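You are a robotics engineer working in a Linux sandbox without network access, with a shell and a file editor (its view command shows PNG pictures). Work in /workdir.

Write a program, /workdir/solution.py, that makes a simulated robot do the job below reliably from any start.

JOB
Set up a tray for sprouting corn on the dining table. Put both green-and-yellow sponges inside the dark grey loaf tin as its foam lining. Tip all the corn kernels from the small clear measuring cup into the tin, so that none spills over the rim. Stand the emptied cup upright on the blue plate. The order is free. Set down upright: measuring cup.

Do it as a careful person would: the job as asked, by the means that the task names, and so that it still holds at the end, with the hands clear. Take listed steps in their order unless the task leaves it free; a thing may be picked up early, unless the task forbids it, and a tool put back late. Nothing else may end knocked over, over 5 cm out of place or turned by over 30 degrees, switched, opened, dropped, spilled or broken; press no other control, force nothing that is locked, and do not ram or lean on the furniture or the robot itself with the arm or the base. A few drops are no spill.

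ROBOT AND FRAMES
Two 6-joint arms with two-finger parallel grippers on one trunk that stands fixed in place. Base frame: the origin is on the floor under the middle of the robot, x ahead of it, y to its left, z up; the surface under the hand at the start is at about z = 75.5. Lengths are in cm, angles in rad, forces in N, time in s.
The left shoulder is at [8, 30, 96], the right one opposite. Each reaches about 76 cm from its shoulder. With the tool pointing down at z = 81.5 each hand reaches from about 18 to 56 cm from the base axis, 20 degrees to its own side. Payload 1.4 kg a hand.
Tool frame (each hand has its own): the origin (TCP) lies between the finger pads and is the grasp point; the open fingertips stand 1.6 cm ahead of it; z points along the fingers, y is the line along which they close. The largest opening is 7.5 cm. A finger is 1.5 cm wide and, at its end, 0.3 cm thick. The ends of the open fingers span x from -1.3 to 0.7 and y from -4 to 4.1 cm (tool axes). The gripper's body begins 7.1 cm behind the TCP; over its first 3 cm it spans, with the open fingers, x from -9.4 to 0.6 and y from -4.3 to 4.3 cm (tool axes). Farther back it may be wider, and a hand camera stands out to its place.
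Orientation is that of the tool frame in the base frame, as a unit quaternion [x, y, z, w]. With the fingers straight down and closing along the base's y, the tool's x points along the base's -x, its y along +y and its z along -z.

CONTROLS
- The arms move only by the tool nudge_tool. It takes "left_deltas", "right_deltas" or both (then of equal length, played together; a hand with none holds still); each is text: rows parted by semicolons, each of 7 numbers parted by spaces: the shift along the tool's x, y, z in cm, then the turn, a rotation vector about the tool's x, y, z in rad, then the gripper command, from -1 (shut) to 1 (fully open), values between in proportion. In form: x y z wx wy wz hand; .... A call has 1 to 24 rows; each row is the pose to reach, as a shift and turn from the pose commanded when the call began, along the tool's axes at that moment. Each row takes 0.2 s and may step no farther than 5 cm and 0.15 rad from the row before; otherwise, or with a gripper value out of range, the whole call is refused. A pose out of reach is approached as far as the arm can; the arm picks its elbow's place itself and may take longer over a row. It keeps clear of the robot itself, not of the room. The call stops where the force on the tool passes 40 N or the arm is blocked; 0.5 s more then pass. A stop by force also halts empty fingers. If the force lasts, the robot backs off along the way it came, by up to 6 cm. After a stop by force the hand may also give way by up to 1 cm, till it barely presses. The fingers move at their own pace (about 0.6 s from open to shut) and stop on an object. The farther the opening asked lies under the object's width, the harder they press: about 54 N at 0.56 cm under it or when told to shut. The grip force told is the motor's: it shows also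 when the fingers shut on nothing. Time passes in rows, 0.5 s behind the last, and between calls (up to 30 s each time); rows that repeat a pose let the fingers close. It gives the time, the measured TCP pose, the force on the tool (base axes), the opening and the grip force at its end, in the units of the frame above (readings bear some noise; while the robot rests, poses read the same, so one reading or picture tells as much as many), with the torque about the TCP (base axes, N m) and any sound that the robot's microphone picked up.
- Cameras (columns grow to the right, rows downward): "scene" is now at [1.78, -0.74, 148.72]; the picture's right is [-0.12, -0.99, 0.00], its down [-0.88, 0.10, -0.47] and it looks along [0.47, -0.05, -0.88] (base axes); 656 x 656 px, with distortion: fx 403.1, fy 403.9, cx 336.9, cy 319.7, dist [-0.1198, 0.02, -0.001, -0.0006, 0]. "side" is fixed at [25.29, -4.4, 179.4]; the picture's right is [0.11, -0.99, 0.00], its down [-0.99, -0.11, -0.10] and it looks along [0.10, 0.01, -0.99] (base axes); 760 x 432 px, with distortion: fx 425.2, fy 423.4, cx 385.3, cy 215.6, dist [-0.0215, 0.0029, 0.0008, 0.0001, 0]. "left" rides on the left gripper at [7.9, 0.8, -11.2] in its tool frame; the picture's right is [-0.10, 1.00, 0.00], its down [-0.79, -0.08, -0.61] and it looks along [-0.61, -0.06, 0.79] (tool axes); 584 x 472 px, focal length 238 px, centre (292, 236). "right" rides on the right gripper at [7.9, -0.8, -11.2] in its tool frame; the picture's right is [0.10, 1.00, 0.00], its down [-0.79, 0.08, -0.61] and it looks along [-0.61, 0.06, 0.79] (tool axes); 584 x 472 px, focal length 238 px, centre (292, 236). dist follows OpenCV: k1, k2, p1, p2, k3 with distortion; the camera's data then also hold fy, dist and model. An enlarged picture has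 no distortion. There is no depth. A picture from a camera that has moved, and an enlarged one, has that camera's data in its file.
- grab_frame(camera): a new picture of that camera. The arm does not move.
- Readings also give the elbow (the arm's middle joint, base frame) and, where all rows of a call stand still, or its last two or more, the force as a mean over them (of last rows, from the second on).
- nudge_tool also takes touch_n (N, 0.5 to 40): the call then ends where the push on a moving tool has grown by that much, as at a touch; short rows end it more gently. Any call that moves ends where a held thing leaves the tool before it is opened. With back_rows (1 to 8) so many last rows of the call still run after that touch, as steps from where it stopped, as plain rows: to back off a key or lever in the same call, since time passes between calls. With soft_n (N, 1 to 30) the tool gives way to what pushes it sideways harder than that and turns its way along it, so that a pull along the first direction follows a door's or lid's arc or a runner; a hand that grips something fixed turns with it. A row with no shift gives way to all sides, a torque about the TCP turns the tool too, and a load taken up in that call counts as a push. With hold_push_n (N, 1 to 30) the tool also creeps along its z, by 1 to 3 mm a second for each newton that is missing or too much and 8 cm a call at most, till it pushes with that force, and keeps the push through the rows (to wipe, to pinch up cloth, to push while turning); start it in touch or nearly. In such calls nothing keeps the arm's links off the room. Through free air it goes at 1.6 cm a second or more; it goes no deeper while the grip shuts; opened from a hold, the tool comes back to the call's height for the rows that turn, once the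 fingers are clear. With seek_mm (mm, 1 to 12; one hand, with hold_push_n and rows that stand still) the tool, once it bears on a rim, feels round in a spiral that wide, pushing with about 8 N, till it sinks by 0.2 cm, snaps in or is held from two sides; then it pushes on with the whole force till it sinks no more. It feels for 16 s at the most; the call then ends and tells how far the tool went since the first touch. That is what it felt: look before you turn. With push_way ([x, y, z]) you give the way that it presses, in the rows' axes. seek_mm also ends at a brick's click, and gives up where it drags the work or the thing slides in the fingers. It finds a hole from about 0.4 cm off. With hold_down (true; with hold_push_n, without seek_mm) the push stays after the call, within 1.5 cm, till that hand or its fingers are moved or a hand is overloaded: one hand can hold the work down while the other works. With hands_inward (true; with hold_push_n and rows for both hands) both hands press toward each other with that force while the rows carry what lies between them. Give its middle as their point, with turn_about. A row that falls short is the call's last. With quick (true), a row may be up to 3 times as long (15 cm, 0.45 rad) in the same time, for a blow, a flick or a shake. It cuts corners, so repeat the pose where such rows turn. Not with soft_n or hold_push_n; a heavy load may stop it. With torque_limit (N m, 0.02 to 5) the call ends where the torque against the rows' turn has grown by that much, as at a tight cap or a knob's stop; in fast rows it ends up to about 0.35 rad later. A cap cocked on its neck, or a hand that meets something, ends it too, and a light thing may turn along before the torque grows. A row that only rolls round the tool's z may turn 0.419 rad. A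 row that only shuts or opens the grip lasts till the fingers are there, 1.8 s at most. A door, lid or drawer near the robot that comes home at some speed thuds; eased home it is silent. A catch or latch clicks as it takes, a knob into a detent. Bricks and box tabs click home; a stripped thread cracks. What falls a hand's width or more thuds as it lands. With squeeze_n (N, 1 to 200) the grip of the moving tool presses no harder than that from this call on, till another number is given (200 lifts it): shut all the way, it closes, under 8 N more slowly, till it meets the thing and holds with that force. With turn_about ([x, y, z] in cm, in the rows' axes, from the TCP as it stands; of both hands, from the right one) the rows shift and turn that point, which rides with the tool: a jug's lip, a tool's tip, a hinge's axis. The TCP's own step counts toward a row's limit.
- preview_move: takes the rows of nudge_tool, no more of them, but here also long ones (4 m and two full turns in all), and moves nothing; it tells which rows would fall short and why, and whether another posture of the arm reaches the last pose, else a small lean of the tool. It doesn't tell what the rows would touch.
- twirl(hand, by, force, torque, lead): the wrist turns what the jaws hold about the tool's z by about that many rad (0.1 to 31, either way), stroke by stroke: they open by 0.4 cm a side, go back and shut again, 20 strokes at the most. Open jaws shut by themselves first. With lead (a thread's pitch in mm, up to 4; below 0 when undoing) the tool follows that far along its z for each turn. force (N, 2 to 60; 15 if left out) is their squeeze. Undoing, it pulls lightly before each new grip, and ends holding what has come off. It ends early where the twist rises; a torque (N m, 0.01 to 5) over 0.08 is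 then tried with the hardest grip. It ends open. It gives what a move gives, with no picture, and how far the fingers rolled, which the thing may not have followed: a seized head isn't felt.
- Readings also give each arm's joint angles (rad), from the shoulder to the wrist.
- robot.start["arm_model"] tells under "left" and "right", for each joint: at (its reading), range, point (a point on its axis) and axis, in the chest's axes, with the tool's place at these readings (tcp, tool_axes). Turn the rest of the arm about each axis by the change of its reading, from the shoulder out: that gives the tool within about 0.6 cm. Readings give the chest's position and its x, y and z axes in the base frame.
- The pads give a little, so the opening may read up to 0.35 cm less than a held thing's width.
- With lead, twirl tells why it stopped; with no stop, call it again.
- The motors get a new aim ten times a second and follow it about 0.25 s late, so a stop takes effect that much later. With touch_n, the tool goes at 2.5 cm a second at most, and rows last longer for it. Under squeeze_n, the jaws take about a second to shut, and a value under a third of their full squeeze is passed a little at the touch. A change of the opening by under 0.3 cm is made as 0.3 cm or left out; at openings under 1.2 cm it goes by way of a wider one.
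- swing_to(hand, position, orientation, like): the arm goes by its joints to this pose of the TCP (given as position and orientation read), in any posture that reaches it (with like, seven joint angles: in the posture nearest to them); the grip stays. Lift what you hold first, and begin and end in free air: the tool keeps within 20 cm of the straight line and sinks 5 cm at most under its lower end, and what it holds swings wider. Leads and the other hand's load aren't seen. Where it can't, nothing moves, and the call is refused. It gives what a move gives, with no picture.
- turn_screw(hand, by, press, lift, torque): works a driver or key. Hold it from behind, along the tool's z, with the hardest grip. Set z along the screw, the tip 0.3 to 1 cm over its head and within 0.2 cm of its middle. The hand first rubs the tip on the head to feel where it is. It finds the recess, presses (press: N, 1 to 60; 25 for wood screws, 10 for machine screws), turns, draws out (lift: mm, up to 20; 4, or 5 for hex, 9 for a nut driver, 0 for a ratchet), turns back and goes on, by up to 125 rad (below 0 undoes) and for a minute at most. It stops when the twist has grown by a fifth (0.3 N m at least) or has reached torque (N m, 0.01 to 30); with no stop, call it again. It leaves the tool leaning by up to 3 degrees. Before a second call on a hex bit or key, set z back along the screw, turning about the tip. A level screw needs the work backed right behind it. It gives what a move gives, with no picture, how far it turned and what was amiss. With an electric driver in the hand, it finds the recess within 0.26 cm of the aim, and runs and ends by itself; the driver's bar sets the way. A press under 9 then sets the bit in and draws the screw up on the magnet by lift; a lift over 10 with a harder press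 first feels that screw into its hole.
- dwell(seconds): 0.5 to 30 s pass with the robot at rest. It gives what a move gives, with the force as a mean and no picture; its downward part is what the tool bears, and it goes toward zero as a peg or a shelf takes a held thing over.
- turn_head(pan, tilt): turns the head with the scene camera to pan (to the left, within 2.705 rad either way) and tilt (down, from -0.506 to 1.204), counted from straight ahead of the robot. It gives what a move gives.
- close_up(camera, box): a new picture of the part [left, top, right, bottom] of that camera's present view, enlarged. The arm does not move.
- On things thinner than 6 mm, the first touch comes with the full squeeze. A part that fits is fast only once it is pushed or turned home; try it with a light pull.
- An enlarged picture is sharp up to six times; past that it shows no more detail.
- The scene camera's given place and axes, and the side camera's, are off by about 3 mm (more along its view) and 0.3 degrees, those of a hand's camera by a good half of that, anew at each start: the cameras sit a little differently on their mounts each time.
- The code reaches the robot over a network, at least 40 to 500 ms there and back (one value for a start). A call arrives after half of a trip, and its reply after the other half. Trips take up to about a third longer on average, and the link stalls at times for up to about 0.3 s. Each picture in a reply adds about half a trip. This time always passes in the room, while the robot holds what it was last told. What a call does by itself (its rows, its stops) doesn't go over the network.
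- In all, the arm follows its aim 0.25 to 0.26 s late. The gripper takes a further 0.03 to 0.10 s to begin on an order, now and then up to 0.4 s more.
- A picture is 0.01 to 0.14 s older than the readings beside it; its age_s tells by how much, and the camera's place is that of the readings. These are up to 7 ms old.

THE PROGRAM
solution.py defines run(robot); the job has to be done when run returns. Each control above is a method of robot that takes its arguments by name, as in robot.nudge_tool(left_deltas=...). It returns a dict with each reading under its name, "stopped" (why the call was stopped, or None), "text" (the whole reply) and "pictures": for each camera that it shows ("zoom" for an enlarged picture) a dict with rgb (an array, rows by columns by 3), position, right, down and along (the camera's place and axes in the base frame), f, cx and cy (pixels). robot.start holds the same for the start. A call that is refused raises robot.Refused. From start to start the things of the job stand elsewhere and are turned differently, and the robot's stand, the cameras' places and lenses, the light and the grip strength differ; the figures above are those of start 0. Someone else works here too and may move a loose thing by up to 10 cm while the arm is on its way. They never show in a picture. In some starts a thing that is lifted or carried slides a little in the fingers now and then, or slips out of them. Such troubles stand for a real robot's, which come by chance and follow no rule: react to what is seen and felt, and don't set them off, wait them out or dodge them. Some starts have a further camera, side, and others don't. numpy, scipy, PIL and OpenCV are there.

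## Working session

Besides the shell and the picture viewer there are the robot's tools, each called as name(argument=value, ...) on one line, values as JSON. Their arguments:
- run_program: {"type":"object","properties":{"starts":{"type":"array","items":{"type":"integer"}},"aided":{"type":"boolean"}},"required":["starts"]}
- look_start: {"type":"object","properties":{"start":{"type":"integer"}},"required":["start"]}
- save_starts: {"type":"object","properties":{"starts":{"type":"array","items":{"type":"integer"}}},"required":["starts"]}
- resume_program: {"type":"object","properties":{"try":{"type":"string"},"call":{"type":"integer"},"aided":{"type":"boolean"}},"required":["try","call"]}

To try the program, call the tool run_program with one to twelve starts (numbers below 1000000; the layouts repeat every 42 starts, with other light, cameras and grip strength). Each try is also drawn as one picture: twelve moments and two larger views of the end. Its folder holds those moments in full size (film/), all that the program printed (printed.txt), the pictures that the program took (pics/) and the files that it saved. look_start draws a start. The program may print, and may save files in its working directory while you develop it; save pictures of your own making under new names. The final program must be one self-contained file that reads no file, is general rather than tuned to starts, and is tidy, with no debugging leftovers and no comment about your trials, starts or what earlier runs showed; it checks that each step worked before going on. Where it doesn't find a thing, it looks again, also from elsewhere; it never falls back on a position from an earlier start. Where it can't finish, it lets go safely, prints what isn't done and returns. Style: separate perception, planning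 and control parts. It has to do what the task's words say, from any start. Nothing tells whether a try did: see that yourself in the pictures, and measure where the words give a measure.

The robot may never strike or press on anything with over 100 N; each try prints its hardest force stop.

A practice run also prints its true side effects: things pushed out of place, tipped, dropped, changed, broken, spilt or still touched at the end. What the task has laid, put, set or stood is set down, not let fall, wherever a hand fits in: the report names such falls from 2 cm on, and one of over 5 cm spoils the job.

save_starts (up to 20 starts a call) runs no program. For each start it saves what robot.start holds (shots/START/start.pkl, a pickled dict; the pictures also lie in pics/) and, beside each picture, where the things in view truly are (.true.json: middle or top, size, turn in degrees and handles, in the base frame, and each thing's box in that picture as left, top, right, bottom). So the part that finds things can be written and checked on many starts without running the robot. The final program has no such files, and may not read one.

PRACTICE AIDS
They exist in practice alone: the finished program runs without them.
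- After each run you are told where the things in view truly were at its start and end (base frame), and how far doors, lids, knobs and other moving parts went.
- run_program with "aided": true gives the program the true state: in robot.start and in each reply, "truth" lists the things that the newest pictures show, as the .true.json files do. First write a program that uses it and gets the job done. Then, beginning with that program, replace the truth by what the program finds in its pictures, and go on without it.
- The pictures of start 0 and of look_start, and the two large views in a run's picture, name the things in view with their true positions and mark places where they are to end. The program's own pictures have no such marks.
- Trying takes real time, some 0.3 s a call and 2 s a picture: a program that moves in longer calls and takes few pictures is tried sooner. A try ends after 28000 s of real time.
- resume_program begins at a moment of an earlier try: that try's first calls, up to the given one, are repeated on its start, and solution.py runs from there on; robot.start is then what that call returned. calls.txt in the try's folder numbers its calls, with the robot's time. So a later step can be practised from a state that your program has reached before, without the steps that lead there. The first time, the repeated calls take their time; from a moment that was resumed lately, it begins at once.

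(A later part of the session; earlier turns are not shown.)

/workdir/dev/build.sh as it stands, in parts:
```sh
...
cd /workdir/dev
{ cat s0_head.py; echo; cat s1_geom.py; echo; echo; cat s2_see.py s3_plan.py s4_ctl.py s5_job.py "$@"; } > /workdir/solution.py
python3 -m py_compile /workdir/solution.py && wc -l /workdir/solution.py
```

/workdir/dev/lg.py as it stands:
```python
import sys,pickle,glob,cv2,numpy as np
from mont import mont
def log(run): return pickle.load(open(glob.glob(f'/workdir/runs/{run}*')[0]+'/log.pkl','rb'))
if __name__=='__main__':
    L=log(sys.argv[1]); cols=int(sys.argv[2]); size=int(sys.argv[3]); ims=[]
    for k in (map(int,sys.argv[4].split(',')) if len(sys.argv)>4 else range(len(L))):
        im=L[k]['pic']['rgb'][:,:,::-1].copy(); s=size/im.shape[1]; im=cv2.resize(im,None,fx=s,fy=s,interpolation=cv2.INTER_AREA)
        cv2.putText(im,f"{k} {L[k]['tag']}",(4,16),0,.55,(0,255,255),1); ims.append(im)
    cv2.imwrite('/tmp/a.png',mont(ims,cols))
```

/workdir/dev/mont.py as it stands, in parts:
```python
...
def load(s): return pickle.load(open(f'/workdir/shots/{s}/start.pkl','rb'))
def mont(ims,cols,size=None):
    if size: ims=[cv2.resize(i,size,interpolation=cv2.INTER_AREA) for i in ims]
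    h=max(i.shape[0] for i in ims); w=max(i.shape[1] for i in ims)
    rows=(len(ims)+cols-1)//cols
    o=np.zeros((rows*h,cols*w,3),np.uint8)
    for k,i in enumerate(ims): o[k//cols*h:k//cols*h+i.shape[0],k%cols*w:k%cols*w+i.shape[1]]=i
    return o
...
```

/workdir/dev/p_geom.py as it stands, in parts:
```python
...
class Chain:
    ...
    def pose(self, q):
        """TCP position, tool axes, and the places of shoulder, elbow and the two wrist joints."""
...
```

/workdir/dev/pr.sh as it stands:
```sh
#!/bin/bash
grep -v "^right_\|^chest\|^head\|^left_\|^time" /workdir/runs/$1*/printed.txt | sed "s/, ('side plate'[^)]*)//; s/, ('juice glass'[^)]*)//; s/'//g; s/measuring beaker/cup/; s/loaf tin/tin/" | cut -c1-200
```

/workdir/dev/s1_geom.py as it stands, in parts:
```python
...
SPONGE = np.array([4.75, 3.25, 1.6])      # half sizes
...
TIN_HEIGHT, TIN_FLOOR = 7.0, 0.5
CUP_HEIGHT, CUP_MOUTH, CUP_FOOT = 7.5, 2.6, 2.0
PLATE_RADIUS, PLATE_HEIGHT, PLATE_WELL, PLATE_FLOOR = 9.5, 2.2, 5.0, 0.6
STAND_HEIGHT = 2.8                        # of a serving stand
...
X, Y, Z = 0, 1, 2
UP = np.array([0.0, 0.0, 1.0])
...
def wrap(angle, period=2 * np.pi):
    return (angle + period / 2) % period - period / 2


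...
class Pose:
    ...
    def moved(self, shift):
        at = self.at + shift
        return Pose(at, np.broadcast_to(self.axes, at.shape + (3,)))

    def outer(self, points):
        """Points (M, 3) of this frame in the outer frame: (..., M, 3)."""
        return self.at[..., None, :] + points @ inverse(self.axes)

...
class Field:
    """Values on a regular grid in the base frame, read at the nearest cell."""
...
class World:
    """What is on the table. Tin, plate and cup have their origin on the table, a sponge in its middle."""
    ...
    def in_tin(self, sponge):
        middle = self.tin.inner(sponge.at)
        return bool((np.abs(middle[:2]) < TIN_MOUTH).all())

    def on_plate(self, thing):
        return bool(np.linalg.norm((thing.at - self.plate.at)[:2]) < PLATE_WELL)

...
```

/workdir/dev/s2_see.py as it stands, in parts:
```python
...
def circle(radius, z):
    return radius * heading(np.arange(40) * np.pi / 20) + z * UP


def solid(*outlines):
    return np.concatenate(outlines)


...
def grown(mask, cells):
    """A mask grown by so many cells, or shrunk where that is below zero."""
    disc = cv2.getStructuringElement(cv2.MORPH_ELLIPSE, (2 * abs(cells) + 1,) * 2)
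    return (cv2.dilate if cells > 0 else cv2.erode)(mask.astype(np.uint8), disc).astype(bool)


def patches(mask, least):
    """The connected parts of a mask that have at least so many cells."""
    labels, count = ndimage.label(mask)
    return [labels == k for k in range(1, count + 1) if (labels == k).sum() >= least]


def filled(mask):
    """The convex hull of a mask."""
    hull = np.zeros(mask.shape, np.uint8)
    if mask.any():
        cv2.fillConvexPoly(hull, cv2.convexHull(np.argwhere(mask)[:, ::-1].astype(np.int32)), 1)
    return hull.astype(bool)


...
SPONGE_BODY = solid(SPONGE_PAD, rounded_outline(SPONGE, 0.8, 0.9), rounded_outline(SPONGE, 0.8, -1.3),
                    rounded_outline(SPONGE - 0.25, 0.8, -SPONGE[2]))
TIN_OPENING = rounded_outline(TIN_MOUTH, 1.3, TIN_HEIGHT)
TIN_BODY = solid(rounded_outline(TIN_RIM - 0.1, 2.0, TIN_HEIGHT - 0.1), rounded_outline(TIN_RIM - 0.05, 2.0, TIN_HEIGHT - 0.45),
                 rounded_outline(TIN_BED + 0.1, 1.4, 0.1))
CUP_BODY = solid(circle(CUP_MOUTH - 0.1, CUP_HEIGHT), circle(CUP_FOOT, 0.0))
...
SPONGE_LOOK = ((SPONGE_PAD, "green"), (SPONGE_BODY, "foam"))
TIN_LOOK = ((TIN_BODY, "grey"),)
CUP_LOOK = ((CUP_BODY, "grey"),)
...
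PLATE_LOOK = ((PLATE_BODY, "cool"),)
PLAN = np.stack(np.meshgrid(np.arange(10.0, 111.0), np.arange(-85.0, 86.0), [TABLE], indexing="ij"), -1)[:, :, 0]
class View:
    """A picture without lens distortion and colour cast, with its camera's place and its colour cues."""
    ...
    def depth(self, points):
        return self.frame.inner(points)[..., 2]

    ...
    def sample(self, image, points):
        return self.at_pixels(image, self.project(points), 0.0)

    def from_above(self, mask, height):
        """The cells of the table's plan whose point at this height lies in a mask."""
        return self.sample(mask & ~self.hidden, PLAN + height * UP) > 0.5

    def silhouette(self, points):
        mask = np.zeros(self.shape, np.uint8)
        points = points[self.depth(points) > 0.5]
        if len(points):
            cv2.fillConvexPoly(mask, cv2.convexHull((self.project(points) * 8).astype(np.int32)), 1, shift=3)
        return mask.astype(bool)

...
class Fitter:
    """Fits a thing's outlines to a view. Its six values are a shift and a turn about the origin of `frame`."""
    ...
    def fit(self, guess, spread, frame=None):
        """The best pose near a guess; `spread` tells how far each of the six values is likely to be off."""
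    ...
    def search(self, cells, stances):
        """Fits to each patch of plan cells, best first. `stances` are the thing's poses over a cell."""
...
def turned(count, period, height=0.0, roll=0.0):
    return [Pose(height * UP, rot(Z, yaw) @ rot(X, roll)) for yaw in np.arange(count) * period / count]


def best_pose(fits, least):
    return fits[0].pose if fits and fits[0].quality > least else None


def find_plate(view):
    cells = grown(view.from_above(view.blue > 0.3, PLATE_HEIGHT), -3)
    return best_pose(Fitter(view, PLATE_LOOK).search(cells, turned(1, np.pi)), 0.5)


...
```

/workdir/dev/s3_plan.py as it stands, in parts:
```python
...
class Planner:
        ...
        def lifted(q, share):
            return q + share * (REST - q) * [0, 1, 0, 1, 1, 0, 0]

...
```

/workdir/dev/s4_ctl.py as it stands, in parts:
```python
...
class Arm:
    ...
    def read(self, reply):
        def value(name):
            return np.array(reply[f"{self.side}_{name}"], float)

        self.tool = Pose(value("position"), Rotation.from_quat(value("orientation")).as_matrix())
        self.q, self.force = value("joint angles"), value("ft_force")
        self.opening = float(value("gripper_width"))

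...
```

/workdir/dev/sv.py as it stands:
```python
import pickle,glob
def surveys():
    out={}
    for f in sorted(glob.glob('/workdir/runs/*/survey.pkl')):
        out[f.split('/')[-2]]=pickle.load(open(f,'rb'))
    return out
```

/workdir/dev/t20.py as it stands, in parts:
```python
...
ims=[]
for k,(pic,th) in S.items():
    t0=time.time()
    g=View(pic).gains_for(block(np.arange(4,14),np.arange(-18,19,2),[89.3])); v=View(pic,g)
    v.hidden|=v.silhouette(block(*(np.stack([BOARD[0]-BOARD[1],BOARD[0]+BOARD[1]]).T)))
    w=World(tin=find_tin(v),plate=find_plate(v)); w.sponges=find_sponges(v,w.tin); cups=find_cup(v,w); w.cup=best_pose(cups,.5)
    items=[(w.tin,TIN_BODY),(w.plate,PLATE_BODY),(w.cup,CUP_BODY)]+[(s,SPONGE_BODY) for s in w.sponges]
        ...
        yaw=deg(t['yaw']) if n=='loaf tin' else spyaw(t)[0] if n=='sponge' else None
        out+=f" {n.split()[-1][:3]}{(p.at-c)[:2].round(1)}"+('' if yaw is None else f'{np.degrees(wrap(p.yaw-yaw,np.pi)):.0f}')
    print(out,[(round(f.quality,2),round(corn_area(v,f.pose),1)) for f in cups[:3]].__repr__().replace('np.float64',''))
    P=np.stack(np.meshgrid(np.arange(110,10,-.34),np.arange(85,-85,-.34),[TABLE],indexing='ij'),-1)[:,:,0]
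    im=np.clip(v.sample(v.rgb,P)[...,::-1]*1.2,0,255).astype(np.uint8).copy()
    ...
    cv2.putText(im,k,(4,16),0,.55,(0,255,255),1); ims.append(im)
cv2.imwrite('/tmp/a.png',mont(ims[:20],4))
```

View /tmp/a.png

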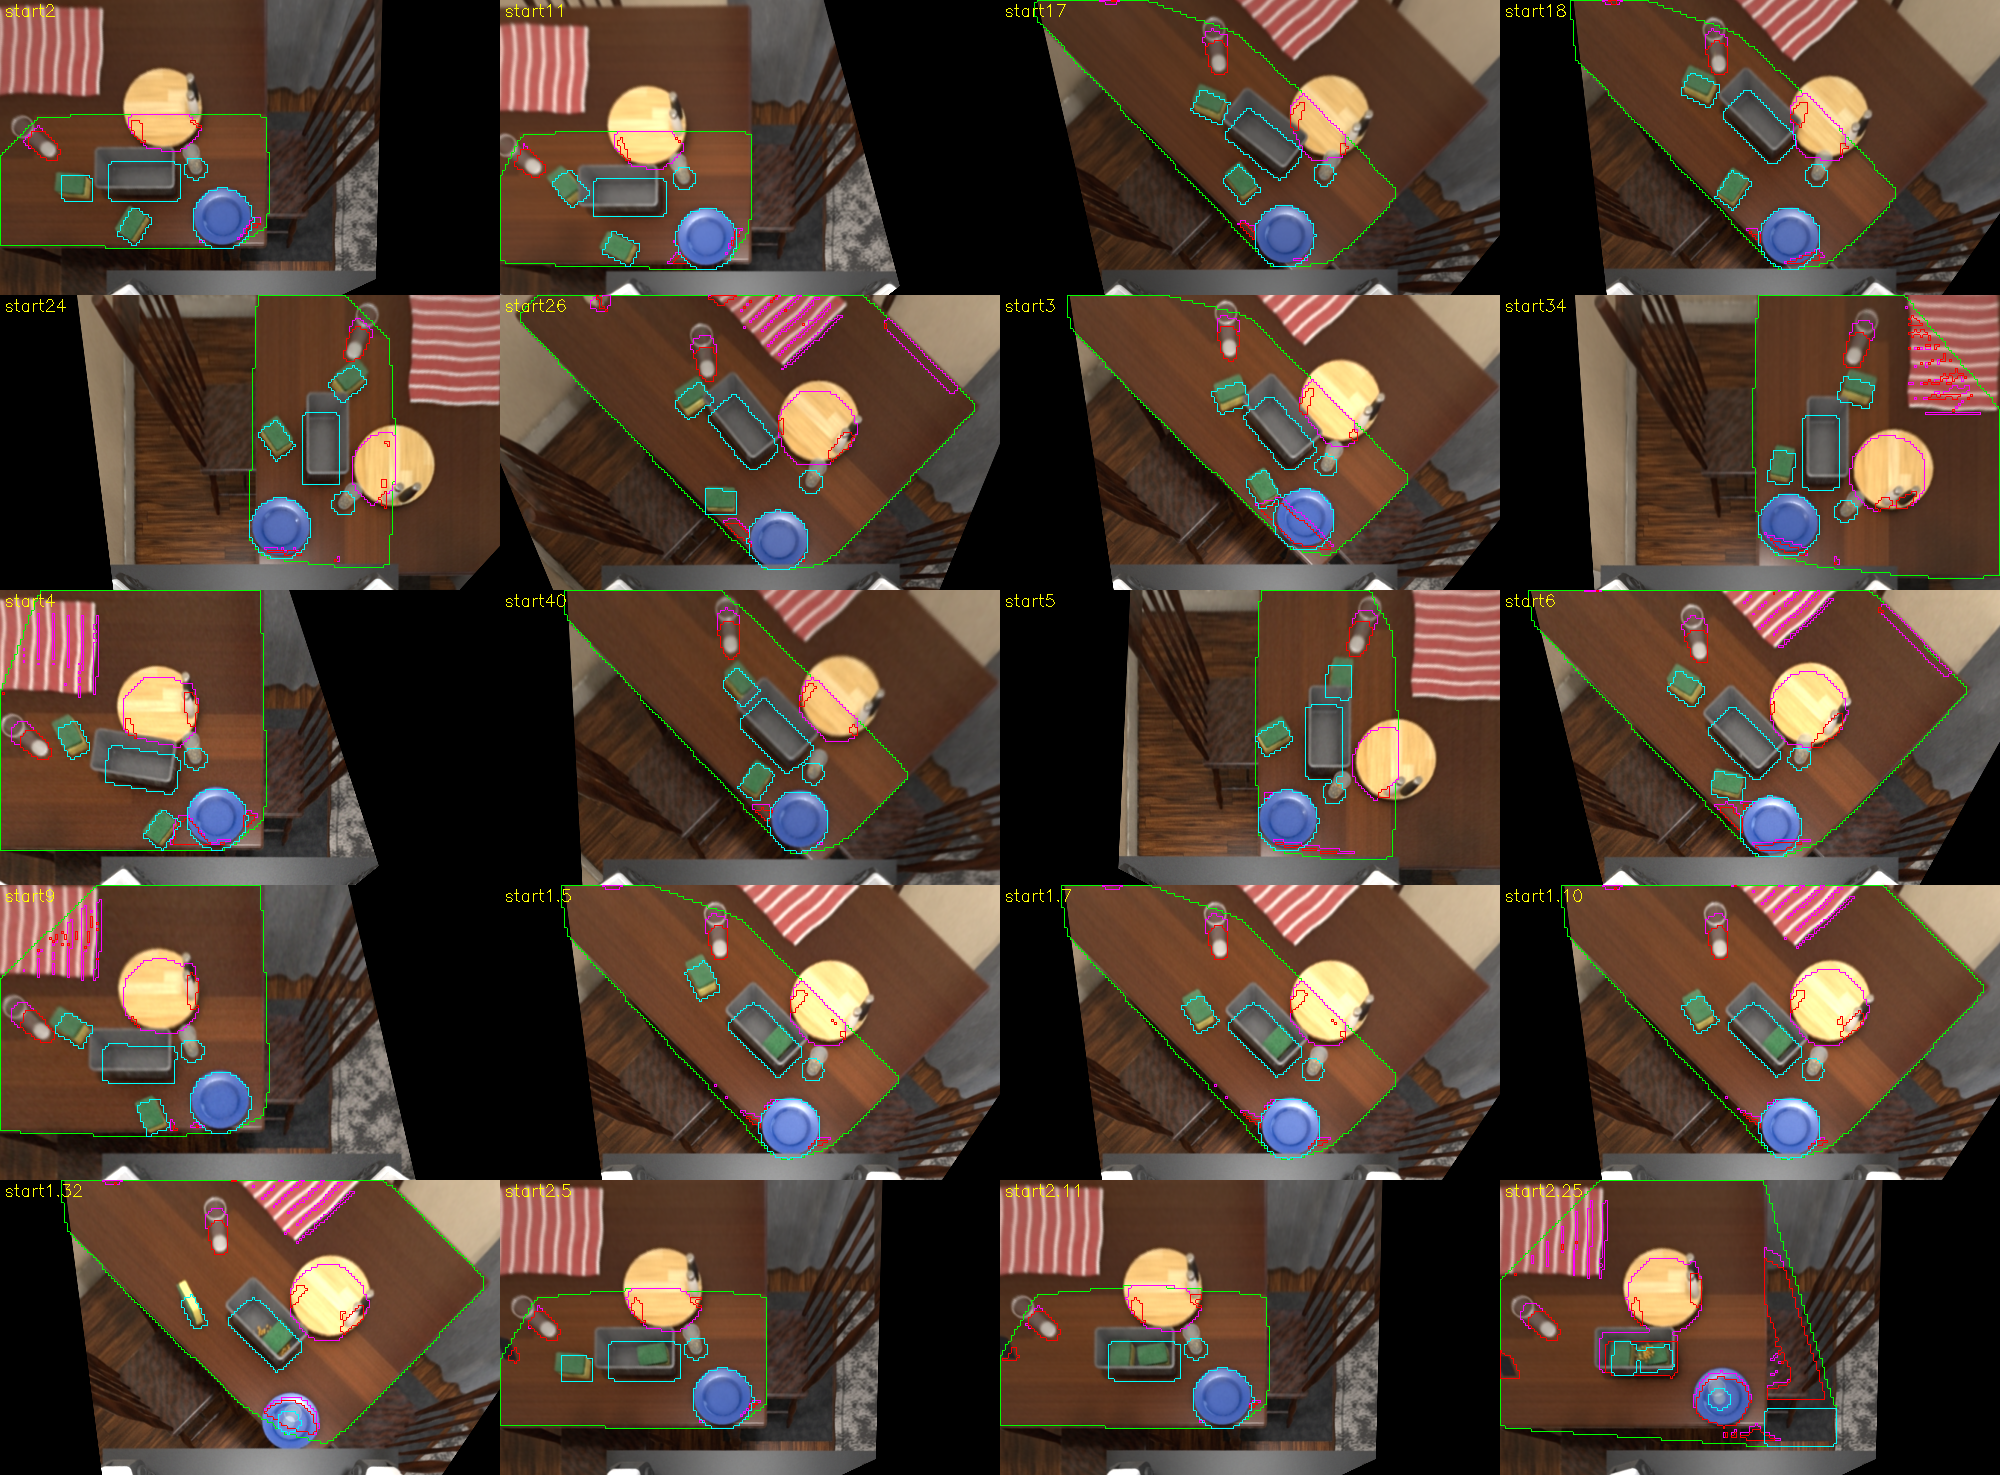

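```bash
cd /workdir/dev; python3 - <<'E'
s=open('s2_see.py').read()
i=s.index('def find_plate(view):')
s=s[:i]+'''def core(cells):
    """The middle part of the wide patches among plan cells, whatever lies within them."""
    return grown(ndimage.binary_fill_holes(cells), -3)


def find_plate(view):
    cells = core(view.from_above(view.blue > 0.25, PLATE_HEIGHT))
    return best_pose(Fitter(view, PLATE_LOOK).search(cells, turned(1, np.pi)), 0.6)


def find_tin(view):
    cells = core(view.from_above((view.blue > -0.5) & (view.blue < 0.35) | (view.foam > 0.5), TIN_HEIGHT - 1.0))
    return best_pose(Fitter(view, TIN_LOOK).search(cells, turned(24, np.pi)), 0.65)


def tin_walls(view, tin):
    """Pixels where the tin's rim or outside may hide a sponge."""
    walls = view.silhouette(tin.outer(TIN_BODY)) & ~grown(view.silhouette(tin.outer(TIN_OPENING)), -1)
    return walls & (view.foam < 0.3)


def find_sponges(view, tin):
    """The sponges in sight, lying flat or on a long edge."""
    hidden = np.zeros(view.shape, bool) if tin is None else tin_walls(view, tin)
    stances = turned(12, np.pi, SPONGE[2]) + turned(24, 2 * np.pi, SPONGE[1], np.pi / 2)
    sponges = []
    for _ in range(2):
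        cells = grown(view.from_above((view.foam > 0.55) & (view.red < 0.25) & ~hidden, SPONGE[2] + 0.5), 2)
        fitter = Fitter(view, SPONGE_LOOK, hidden)
        sponge = best_pose(fitter.search(cells, stances), 0.4)
        if sponge is None:
            break
        if tin is not None and World(tin).in_tin(sponge):
            sponge = fitter.fit(view.lifted(sponge, TIN_FLOOR + 0.2), [0.6, 0.6, 0.3, 0.1, 0.1, 0.1]).pose
        sponges.append(sponge)
        hidden |= view.silhouette(sponge.outer(SPONGE_BODY))
    return tuple(sponges)


def find_cup(view, tin, plate):
    """The upright cup, on the table or on the plate. It is smaller and less clear than a drinking glass."""
    hidden = np.zeros(view.shape, bool) if tin is None else view.silhouette(tin.outer(TIN_BODY))
    cells = view.from_above((view.cues["grey"] > -1.2) & (view.foam < 0.45) & ~grown(hidden, 2), CUP_HEIGHT / 2)
    fits = Fitter(view, CUP_LOOK).search(grown(grown(cells, -1), 1), turned(1, np.pi))
    fits = [fit for fit in fits if np.median(view.foam[view.silhouette(fit.pose.outer(CUP_BODY))]) > -0.06]
    cup = best_pose(fits, 0.7)
    if cup is not None and plate is not None and World(plate=plate).on_plate(cup):
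        return view.lifted(cup, PLATE_FLOOR)
    return cup


def corn_area(view, cup):
    """How many square cm of corn show in the cup on the blue plate."""
    inside = view.silhouette(cup.outer(solid(circle(CUP_FOOT, 0.2), circle(CUP_FOOT, 2.5))))
    return (inside & (view.blue < -0.15)).sum() * (view.depth(cup.at) / view.focal[0]) ** 2


def find_top(view, things):
    """The plan cells of the table's top: all that lies between the things and the smooth wood round them."""
    slope = np.hypot(*np.gradient(cv2.GaussianBlur(view.light, (0, 0), 1.2)))
    rough, light = view.sample(cv2.blur(slope, (5, 5)), PLAN), view.sample(view.light, PLAN)
    near = grown(things, 8) & ~grown(things, 3)
    wood = view.from_above(view.blue < -0.5, 0.0) & (np.abs(light - np.median(light[near])) < 0.5)
    wood &= rough < 2.5 * np.quantile(rough[near], 0.3)
    parts = [patch for patch in patches(grown(wood, -1), 30) if (patch & near).any() or patch.sum() > 250]
    return filled(np.logical_or.reduce([things] + [grown(patch, 2) for patch in parts]))


def find_clutter(view, known, top):
    """How high other things stand on each plan cell: a pale wooden stand, and what is narrow and not brown."""
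    plain = np.median(view.sample(view.light, PLAN[top]))
    wood = (view.light > plain + 0.7) & (view.foam > 0.0) & (view.blue < -0.3) & (view.red < 0.4) & ~known
    heights = np.zeros(top.shape)
    for patch in patches(grown(grown(view.from_above(wood, STAND_HEIGHT) & grown(top, -3), -2), 2), 150):
        heights[filled(patch)] = STAND_HEIGHT
    unknown = known | view.hidden | ~view.silhouette(PLAN[grown(top, -3) & ~grown(top, -5)])
    width = int(9.0 * view.focal[0] / np.median(view.depth(PLAN[top])))
    odd = cv2.morphologyEx(np.where(unknown, 2.0, view.blue), cv2.MORPH_TOPHAT, np.ones((width, width))) > 0.25
    odd &= ~unknown & (view.blue > -0.75) & (view.foam < 0.08)
    odd = np.logical_or.reduce([odd] + [filled(patch) for patch in patches(grown(grown(odd, -1), 2), 60)])
    levels = heights[..., None] + np.arange(0.5, 10.0)
    tall = np.cumprod(view.sample(odd, PLAN[:, :, None] + levels[..., None] * UP) > 0.5, -1).sum(-1)
    return heights + np.where(tall > 3, tall, 0)
'''
s=s.replace('''    def from_above(self''','''    def lifted(self, pose, height):
        """A pose moved toward the camera, so that it lies higher but shows in the same place."""
        ray = self.frame.at - pose.at
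        return pose.moved(height * ray / ray[2])

    def from_above(self''')
open('s2_see.py','w').write(s)
s=open('t20.py').read()
s=s.replace("cups=find_cup(v,w); w.cup=best_pose(cups,.5)","Q.clear(); w.cup=find_cup(v,w.tin,w.plate); cups=list(Q); Q.clear(); find_tin(v)")
s=s.replace("ims=[]\nfor k,(pic","""Q=[]
_s=Fitter.search
def srch(self,*a):
    f=_s(self,*a); Q.extend(f); return f
Fitter.search=srch
ims=[]\nfor k,(pic""")
s=s.replace("""[(round(f.quality,2),round(corn_area(v,f.pose),1)) for f in cups[:3]].__repr__().replace('np.float64','')""","""' '.join(f'{f.quality:.2f}/{np.median(v.foam[v.silhouette(f.pose.outer(CUP_BODY))]):.2f}/{np.median(v.blue[v.silhouette(f.pose.outer(CUP_BODY))]):.2f}' for f in cups[:3]),'T',' '.join(f'{f.quality:.2f}' for f in Q[:2])""")
s=s.replace("""out+=f" {n.split()[-1][:3]}{(p.at-c)[:2].round(1)}"+('' if yaw is None else f'{np.degrees(wrap(p.yaw-yaw,np.pi)):.0f}')""","""out+=f" {np.linalg.norm((p.at-c)[:2]):.1f}" """)
open('t20.py','w').write(s)
E
python3 t20.py
```

```text
start2 0.9s 1.0 1.0 1.4 0.9 1.0 1.00/0.03/-0.16 0.84/-0.06/-0.30 0.65/-0.06/-0.12 T 1.00 0.65
start11 0.7s 1.3 1.3 2.0 1.5 1.3 1.00/0.04/-0.20 0.89/-0.05/-0.28 0.84/0.06/-0.35 T 0.96 0.49
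start17 0.8s 0.0 0.1 0.2 0.1 0.1 1.00/0.05/-0.19 0.82/0.06/-0.35 0.81/-0.05/-0.29 T 1.00 0.44
start18 0.8s 0.1 0.2 0.3 0.4 0.3 0.97/0.05/-0.18 0.81/0.07/-0.36 0.72/-0.03/-0.25 T 1.00 0.45
start24 0.5s 0.5 0.7 0.8 0.3 0.1 1.00/0.05/-0.20 0.78/-0.00/-0.25 0.51/0.06/-0.36 T 1.00 0.42
start26 0.9s 0.3 0.3 0.4 0.1 0.1 1.00/0.05/-0.21 0.82/-0.04/-0.27 0.81/0.06/-0.35 T 0.97 0.53
start3 0.7s 0.0 0.1 0.2 0.2 0.3 0.99/0.04/-0.19 0.88/-0.06/-0.30 0.62/-0.04/-0.14 T 0.99 0.46
start34 0.6s 0.6 0.4 0.9 0.6 0.6 0.99/0.05/-0.23 0.86/-0.03/-0.27 0.59/0.13/-0.43 T 1.00 0.42
start4 0.7s 0.9 1.4 1.6 0.9 0.6 0.97/0.05/-0.19 0.85/-0.05/-0.28 0.69/-0.06/-0.19 T 0.97 0.51
start40 0.7s 0.3 0.4 0.7 0.4 0.3 1.00/0.04/-0.20 0.86/-0.04/-0.27 0.71/0.08/-0.41 T 0.94 0.37
start5 0.5s 1.2 1.6 1.6 1.0 0.9 0.97/0.06/-0.21 0.89/-0.03/-0.29 0.50/0.05/-0.36 T 0.86 0.44
start6 0.8s 0.7 0.9 0.7 0.7 0.6 1.00/0.07/-0.23 0.75/-0.05/-0.26 0.65/0.08/-0.40 T 0.99 0.50
start9 0.7s 0.4 0.7 0.6 0.5 0.2 1.00/0.04/-0.18 0.95/-0.03/-0.28 0.68/-0.07/-0.22 T 0.99 0.64
start1.5 0.8s 0.8 0.3 0.4 0.2 0.2 1.00/0.03/-0.19 0.72/-0.05/-0.28 0.72/0.07/-0.34 T 0.99 0.39
start1.7 0.8s 0.8 0.3 0.3 0.2 0.2 1.00/0.03/-0.19 0.76/0.08/-0.34 0.75/-0.06/-0.28 T 0.99 0.41
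start1.10 0.8s 0.8 0.3 0.3 0.1 0.2 1.00/0.03/-0.19 0.74/-0.05/-0.28 0.72/0.08/-0.34 T 0.99 0.44
start1.32 0.7s 0.8 0.3 0.6 0.3 0.2 1.00/-0.06/0.30 0.79/0.08/-0.34 0.74/-0.06/-0.27 T 0.99 0.38
start2.5 0.7s 1.0 0.9 1.4 1.0 1.0 1.00/0.03/-0.16 0.84/-0.07/-0.30 0.70/-0.08/-0.43 T 1.00 0.65
start2.11 0.7s 1.0 1.0 0.9 1.0 1.0 1.00/0.03/-0.16 0.82/-0.07/-0.30 0.65/-0.08/-0.20 T 1.00 0.66
start2.25 0.6s 1.1 1.0 0.9 measuring beaker NONE 1.0 0.91/-0.06/0.30 0.84/-0.07/-0.29 0.71/-0.09/-0.42 T 1.00 0.66
```

View /tmp/a.png

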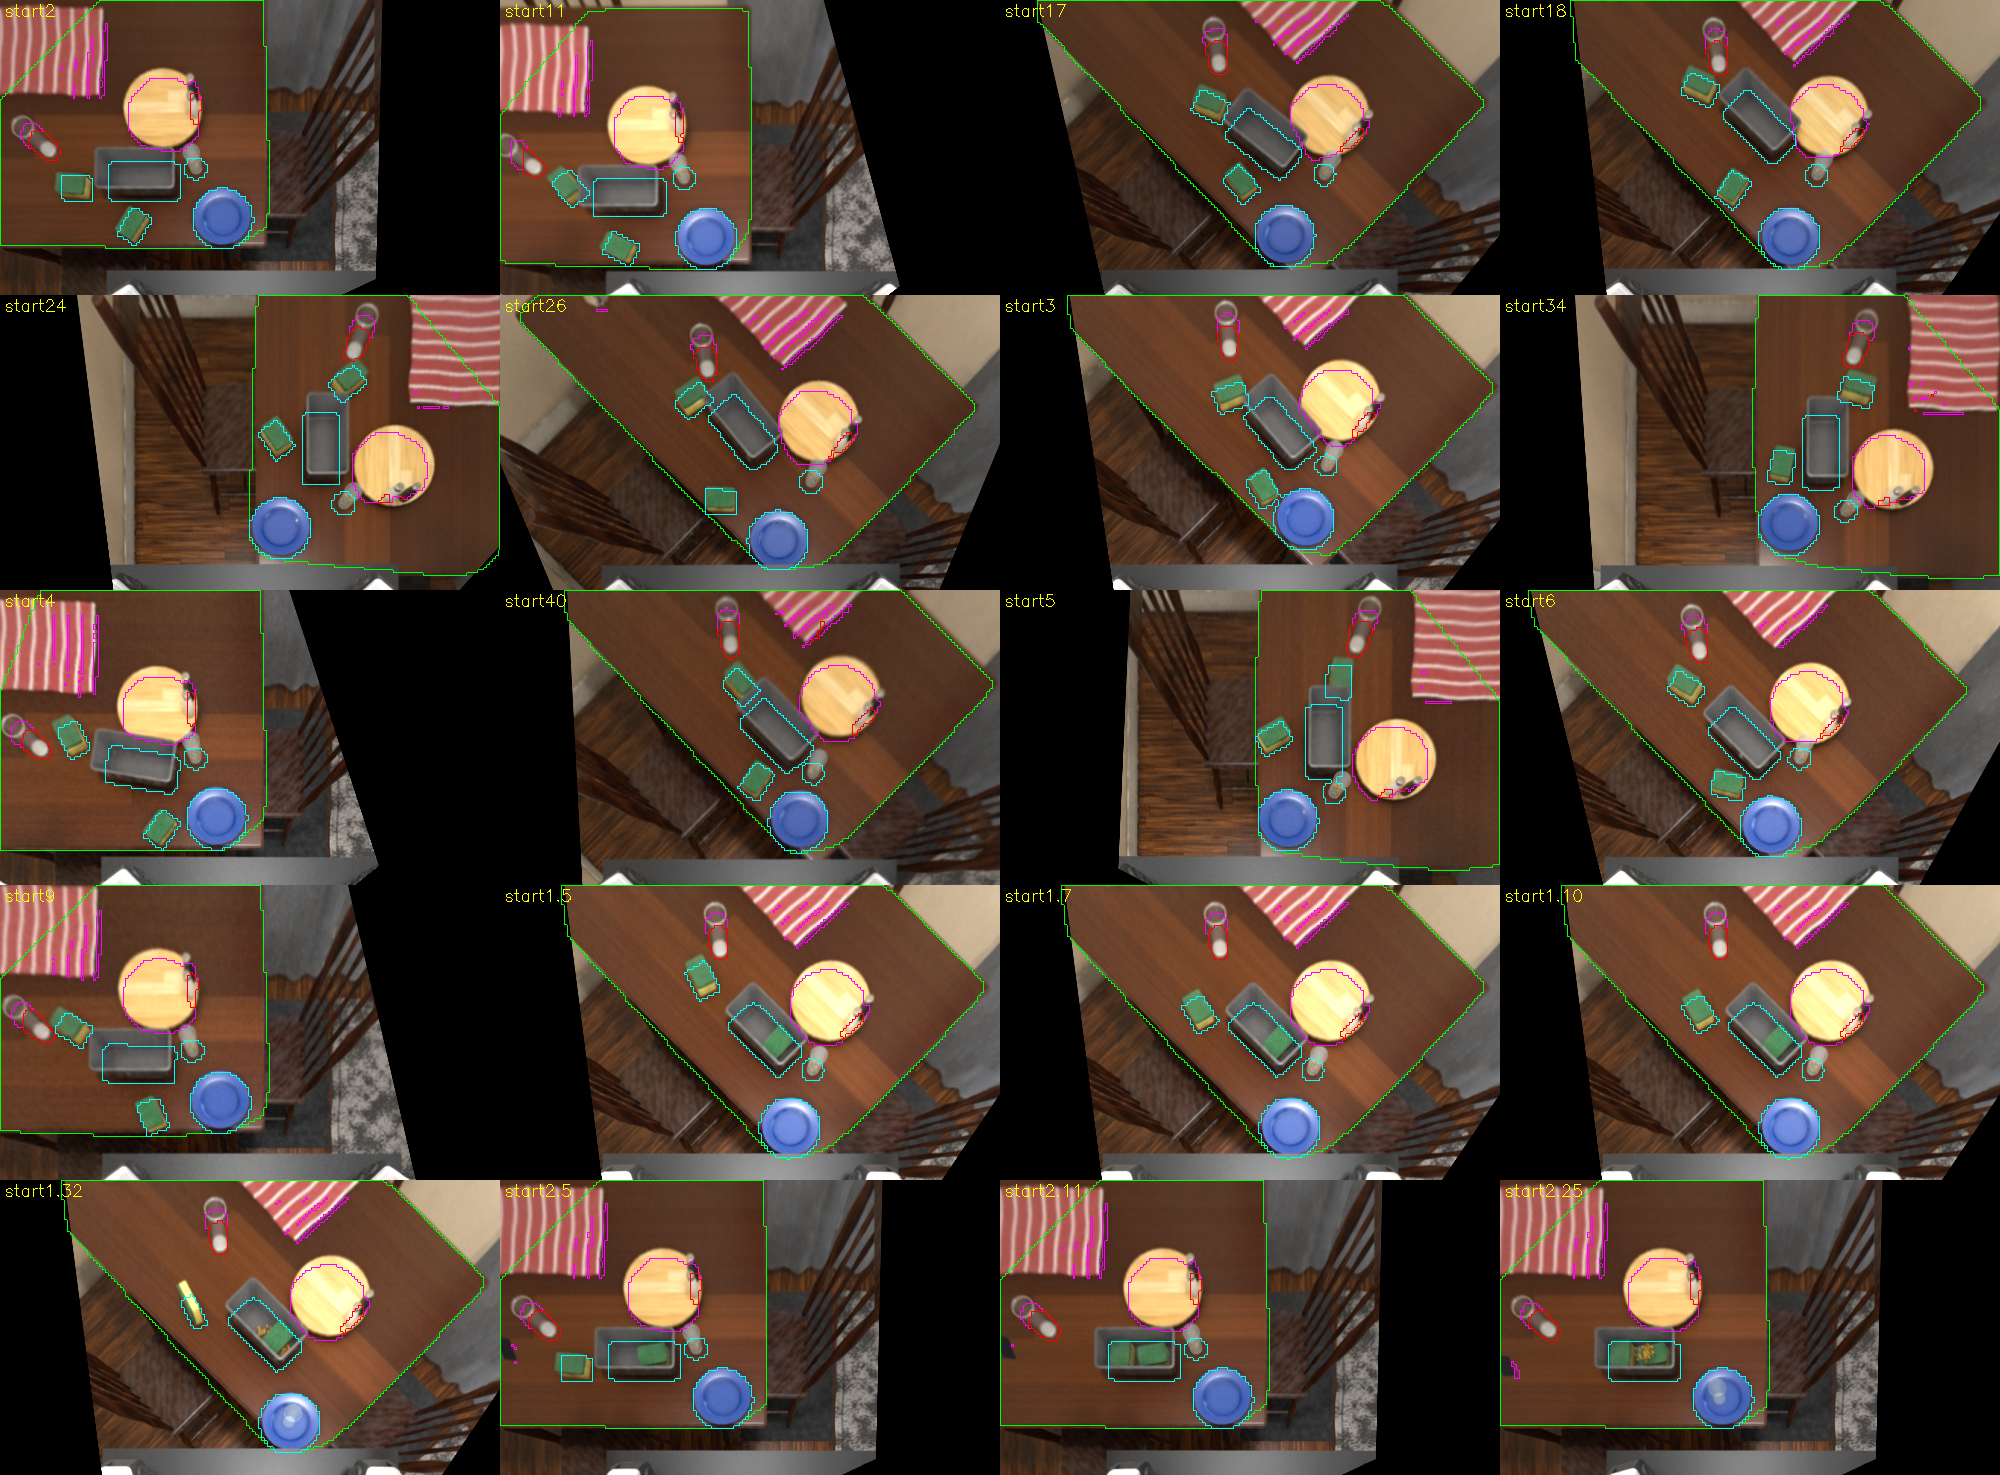

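```bash
cd /workdir/dev; python3 - <<'E'
s=open('s2_see.py').read()
i=s.index('def find_cup(view'); j=s.index('def corn_area')
s=s[:i]+'''def cup_candidates(view, tin, plate):
    """Poses of things that look like the upright cup, on the table or on the plate, best first."""
    hidden = np.zeros(view.shape, bool) if tin is None else view.silhouette(tin.outer(TIN_BODY))
    cells = view.from_above((view.cues["grey"] > -1.2) & (view.foam < 0.45) & ~grown(hidden, 2), CUP_HEIGHT / 2)
    fits = Fitter(view, CUP_LOOK).search(grown(grown(cells, -1), 1), turned(1, np.pi))
    cups = [fit.pose for fit in fits if fit.quality > 0.55]
    return [view.lifted(cup, PLATE_FLOOR) if plate is not None and World(plate=plate).on_plate(cup) else cup for cup in cups]


'''+s[j:]
s=s.replace('''    odd &= ~unknown & (view.blue > -0.75) & (view.foam < 0.08)
    odd = np.logical_or.reduce([odd] + [filled(patch) for patch in patches(grown(grown(odd, -1), 2), 60)])
''','''    odd &= (view.blue > -0.75) & (view.foam < 0.08)
    if heights.any():
        stand = view.silhouette(PLAN[grown(heights > 0, -1)] + STAND_HEIGHT * UP)
        odd |= stand & ((view.light < plain + 0.5) | (view.blue > np.median(view.blue[stand]) + 0.25))
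    odd = np.logical_or.reduce([odd & ~unknown] + [filled(patch) for patch in patches(grown(grown(odd & ~unknown, -1), 3), 80)])
''')
s=s.replace('''    for patch in patches(grown(grown(view.from_above(wood, STAND_HEIGHT) & grown(top, -3), -2), 2), 150):
        heights[filled(patch)] = STAND_HEIGHT
''','''    stands = patches(grown(grown(view.from_above(wood, STAND_HEIGHT) & grown(top, -3), -3), 3), 200)
    if stands:
        centre, radius = cv2.minEnclosingCircle(PLAN[max(stands, key=np.sum)][:, :2].astype(np.float32))
        heights[np.linalg.norm(PLAN[..., :2] - centre, axis=-1) < radius] = STAND_HEIGHT
''')
open('s2_see.py','w').write(s)
s=open('t20.py').read()
s=s.replace("Q.clear(); w.cup=find_cup(v,w.tin,w.plate); cups=list(Q); Q.clear(); find_tin(v)","cups=cup_candidates(v,w.tin,w.plate); w.cup=cups[0]; z=View(Z[k],g) if k in Z else None")
s=s.replace("Q=[]","Q=[]; Z={k[4:]:d['zoom'] for k,d in surveys().items()}")
i=s.index("    print(out,"); j=s.index("    P=np.stack")
s=s[:i]+"""    print(out,'|',*(['%.2f'%Fitter(z,CUP_LOOK).fit(c,[.3,.3,0,0,0,0]).quality for c in cups] if z else []),'| shakers',[float(Field(H,PLAN[0,0,:2])(np.array(t['centre'])+w.tin.at-[*[u['centre'] for u in th if u['name']=='loaf tin'][0][:2],0])) for t in things_of(k) if 'shaker' in t['name']])
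"""+s[j:]
s=s.replace("Q=[];","""def things_of(k):
    import json
    d=json.load(open(f"/workdir/shots/{k[5:].split('.')[0]}/pics/000_scene.true.json")); return d if isinstance(d,list) else d['things']
Q=[];""")
s=s.replace("mont(ims[:20],4)","mont([ims[i] for i in (0,3,4,7,10,11)],3)")
open('t20.py','w').write(s)
E
python3 t20.py
```

```text
start2 0.8s 1.0 1.0 1.4 0.9 1.0 | 1.00 0.59 0.00 0.00 0.00 0.00 0.00 0.00 0.00 | shakers [12.8, 10.8]
start11 0.8s 1.3 1.3 2.0 1.5 1.3 | 1.00 0.60 0.64 0.46 0.00 0.00 0.59 0.00 | shakers [12.8, 9.8]
start17 0.8s 0.0 0.1 0.2 0.1 0.1 | 0.96 0.00 0.60 0.00 0.00 0.29 0.43 0.00 | shakers [12.8, 10.8]
start18 0.8s 0.1 0.2 0.3 0.4 0.3 | 0.90 0.00 0.57 0.00 0.59 0.00 0.00 | shakers [12.8, 10.8]
start24 0.5s 0.5 0.7 0.8 0.3 0.1 | 0.94 0.61 | shakers [11.8, 10.8]
start26 0.9s 0.3 0.3 0.4 0.1 0.1 | 0.97 0.62 0.67 0.62 0.00 0.00 0.38 0.00 | shakers [12.8, 10.8]
start3 0.7s 0.0 0.1 0.2 0.2 0.3 | 0.96 0.61 0.00 0.42 | shakers [12.8, 10.8]
start34 0.6s 0.6 0.4 0.9 0.6 0.6 | 0.97 0.71 0.39 | shakers [11.8, 10.8]
start4 0.7s 0.9 1.4 1.6 0.9 0.6 | 0.84 0.56 0.47 0.50 | shakers [12.8, 10.8]
start40 0.7s 0.3 0.4 0.7 0.4 0.3 | 1.00 0.61 0.57 0.00 0.00 0.00 0.40 | shakers [12.8, 10.8]
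start5 0.4s 1.2 1.6 1.6 1.0 0.9 | 0.94 0.69 | shakers [10.8, 9.8]
start6 0.6s 0.7 0.9 0.7 0.7 0.6 | 0.96 0.54 0.41 0.00 0.37 | shakers [11.8, 10.8]
start9 0.6s 0.4 0.7 0.6 0.5 0.2 | 0.94 0.59 0.00 0.00 0.54 0.00 0.00 | shakers [12.8, 10.8]
start1.5 0.5s 0.8 0.3 0.4 0.2 0.2 | | shakers [10.8, 10.8]
start1.7 0.5s 0.8 0.3 0.3 0.2 0.2 | | shakers [10.8, 10.8]
start1.10 0.5s 0.8 0.3 0.3 0.1 0.2 | | shakers [10.8, 10.8]
start1.32 0.5s 0.8 0.3 0.6 0.3 0.2 | | shakers [11.8, 10.8]
start2.5 0.5s 1.0 0.9 1.4 1.0 1.0 | | shakers [12.8, 10.8]
start2.11 0.5s 1.0 1.0 0.9 1.0 1.0 | | shakers [12.8, 10.8]
start2.25 0.5s 1.1 1.0 0.9 0.8 1.0 | | shakers [12.8, 10.8]
```

View /tmp/a.png

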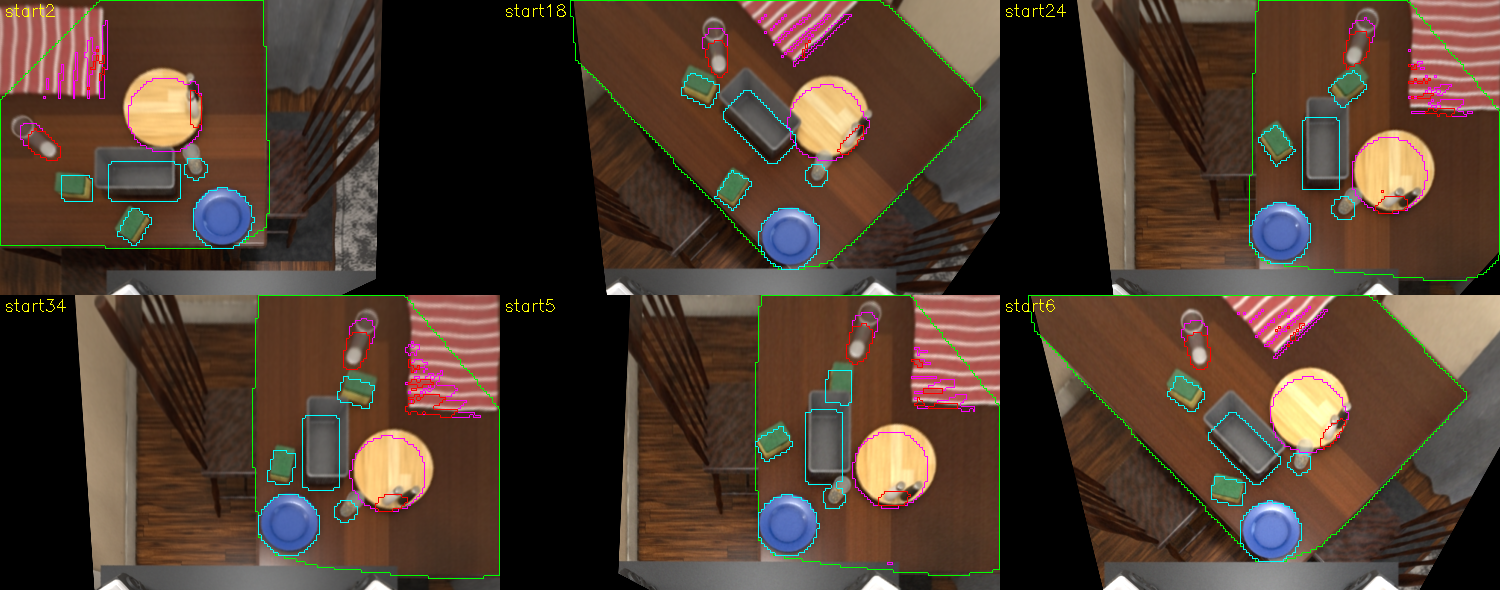

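```bash
cd /workdir/dev; grep -h -i "short\|stopp\|reach\|sound" ../runs/007*/printed.txt ../runs/00[45]*/printed.txt | cut -c1-330 | sort | uniq -c | sort -rn | head; ./pr.sh 007_start1 | tail -22 | cut -c1-170; grep -n "" ../runs/007_start1/calls.txt | tail -12 | cut -c1-200
```

```text
      1 left hand would fall short: row 1 (row 1: the arm is stretched; short by 9.9 cm and 0.0 rad; no clear posture reaches the last pose from here)
      1 left hand out of reach, approached as far as the arm can: row 1 (row 1: the arm can't take that pose from this posture; short by 0.0 cm and 0.052 rad)
      1 == up {'stopped': None, 'time': 1.4, 'left_position': [39.84, 30.25, 100.04], 'left_orientation': [-0.002, 1.0, -0.003, -0.002], 'left_ft_force': [-8.2, -0.9, -4.2], 'left_ft_torque': [0.01, -0.05, 0.06], 'left_gripper_width': 7.5, 'left_gripper_force': 0.0, 'left_joint angles': [-0.01, 0.449, 0.0, 1.192, 1.504, 1.564, -0.007], 
      1 == grab {'stopped': None, 'taken': ''} ['scene']
   tilt by tool 100.23788047540516 [[ 58.74 -10.36  87.01]]
 t174.7 right n5 at[57.2  -8.71 87.37] off[ 0.11 -0.03  0.39] [0.4 0.1 0.1] F[-3.2 -3.2  2.4] w4.65 gf9.4 room0.43
  shot 27 held cup [(sponge, [53.7, -8.4, 78.1], 80.2, 136), (tin, [57.3, -4.9, 79.0], 0, -135.0), (sponge, [65.0, 19.8, 78.8], 82.0, -153), (cup, [59.0, -9.9, 87.1], 111
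   tilt by tool 110.60683124008958 [[58.48 -9.58 87.67]]
 t176.8 right n5 at[56.59 -8.56 86.52] off[ 0.17 -0.1   0.43] [ 0.4 -0.2 -0.1] F[ 1.2 -0.4  2. ] w4.65 gf9.4 room0.41
  shot 28 held cup [(sponge, [53.7, -8.4, 78.1], 80.2, 136), (tin, [57.3, -4.9, 79.0], 0, -135.0), (sponge, [65.0, 19.8, 78.8], 82.0, -153), (cup, [58.5, -9.6, 86.6], 121
   tilt by tool 120.19724611570722 [[57.86 -9.31 87.08]]
 t182.3 right n22 at[ 50.37 -13.47  89.27] off[-0.06  0.07 -0.6 ] [-0.9  0.4  0.4] F[ 8.4  1.2 -1. ] w4.55 gf11.4 room0.16
 t185.0 right n10 at[ 27.68 -13.49  90.05] off[ 0.28  0.01 -0.25] [-1.   0.  -0.1] F[ 3.2  1.8 -0.8] w4.55 gf12.2 room0.36
  shot 29 held cup [(sponge, [53.7, -8.4, 78.1], 80.2, 136), (tin, [57.3, -4.9, 79.0], 0, -135.0), (sponge, [65.0, 19.8, 78.8], 82.0, -153), (cup, [27.6, -12.8, 89.1], 1,
   tilt by tool 0.9547091262020487 [[ 27.68 -13.22  88.5 ]]
 t186.8 right n3 at[ 27.19 -13.57  83.91] off[ 0.07 -0.06  0.06] [-0.8 -0.3  0.1] F[1.1 0.  3.4] w4.55 gf11.3 room0.37
  shot 30 held cup [(sponge, [53.7, -8.4, 78.1], 80.2, 136), (tin, [57.3, -4.9, 79.0], 0, -135.0), (sponge, [65.0, 19.8, 78.8], 82.0, -153), (cup, [27.2, -12.9, 83.0], 1,
   tilt by tool 0.38452422951313237 [[ 27.2  -13.27  82.36]]
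 t188.5 right n3 at[ 27.49 -13.55  81.12] off[ 0.16 -0.11 -0.02] [-0.6 -0.6  0.3] F[0.6 1.2 3.2] w4.55 gf11.9 room0.36
  shot 31 held cup [(sponge, [53.7, -8.4, 78.1], 80.2, 136), (tin, [57.3, -4.9, 79.0], 0, -135.0), (sponge, [65.0, 19.8, 78.8], 82.0, -153), (cup, [27.5, -12.9, 80.2], 1,
   tilt by tool 0.37404958111189585 [[ 27.5  -13.24  79.57]]
 t190.2 right n2 at[ 27.36 -13.56  81.07] off[ 0.03 -0.12 -0.07] [-0.5 -0.3  0.2] F[-0.1 -0.6  1.6] w7.46 gf0.0 room0.36
 t191.8 right n4 at[ 27.13 -13.49  89.72] off[-0.23  0.07 -0.35] [-0.   0.8  0.2] F[-0.9 -0.5 -4.5] w7.46 gf0.0 room0.36
 t195.6 left n15 at[ 32.03  29.9  133.24] off[ 0.04 -0.1   0.16] [-0.2 -0.3  0.2] F[ 0.6 -0.2  5.5] w7.46 gf0.1 room0.64
 t202.4 right n27 at[ 32.15 -29.77 132.96] off[ 0.16  0.23 -0.12] [0.3 0.3 0.4] F[-0.6  0.7 -4.6] w7.46 gf0.0 room0.64
  shot 32 survey [(sponge, [53.7, -8.4, 78.1], 80.2, 136), (tin, [57.3, -4.9, 79.0], 0, -135.0), (sponge, [65.0, 19.8, 78.8], 82.0, -153), (cup, [27.6, -12.8, 79.8], 0, 9
100:100 185.0 s nudge_tool
101:101 185.3 s grab_frame
102:102 186.8 s nudge_tool
103:103 187.1 s grab_frame
104:104 188.5 s nudge_tool
105:105 188.8 s grab_frame
106:106 190.2 s nudge_tool
107:107 191.8 s nudge_tool
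108:108 195.6 s nudge_tool
109:109 201.1 s nudge_tool
110:110 202.4 s nudge_tool
111:111 202.7 s grab_frame
```

```bash
cd /workdir/dev; grep -n -B3 -A14 "out of reach" ../runs/007_start2/printed.txt | grep -v "^[0-9]*-right_\|chest\|head pan" | cut -c1-210; ./pr.sh 007_start2 | tail -7 | cut -c1-150
```

```text
104-left_gripper_force: 0.1
105-left_joint angles: [0.424, 0.255, 0.0, 2.677, -0.792, 1.134, -0.278]
106-left_elbow: [13.91, 26.4, 121.52]
107:left hand out of reach, approached as far as the arm can: row 1 (row 1: the arm can't take that pose from this posture; short by 0.0 cm and 0.052 rad)
117-left joints allow a turn about the tool's z of: [1.745, -2.443]
121- t136.8 left n2 at[36.96  9.47 82.85] off[ 0.55 -0.92  1.74] [-2.5 -2.7 -1.1] F[-0.9  0.1  1.1] w7.49 gf0.1 room0.38
   tilt by tool 3.1428583802758068 [[37.08  9.3  81.09]]
left hand out of reach, approached as far as the arm can: row 1 (row 1: the arm cant take that pose from this posture; short by 0.0 cm and 0.052 rad)
left joints allow a turn about the tools z of: [1.745, -2.443]
 t136.8 left n2 at[36.96  9.47 82.85] off[ 0.55 -0.92  1.74] [-2.5 -2.7 -1.1] F[-0.9  0.1  1.1] w7.49 gf0.1 room0.38
 t138.6 left n5 at[36.33  9.86 91.34] off[-0.63  0.39 -0.51] [-1.7 -1.8 -0.9] F[ 3.1 -1.1 -1.4] w7.49 gf0.1 room0.52
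 t142.7 left n17 at[ 30.46  31.93 132.08] off[-1.53  1.92 -1.01] [-1.7 -2.1 -1.4] F[ 0.9 -1.8 -2.5] w7.49 gf0.2 room0.64
  shot 25 survey [(sponge, [49.3, 32.9, 77.5], 79.1, -81), (tin, [49.0, 37.0, 79.0], 0, -90.0), (sponge, [49.1, 43.2, 78.0], 80.1, 180), (cup, [36.0, 
```

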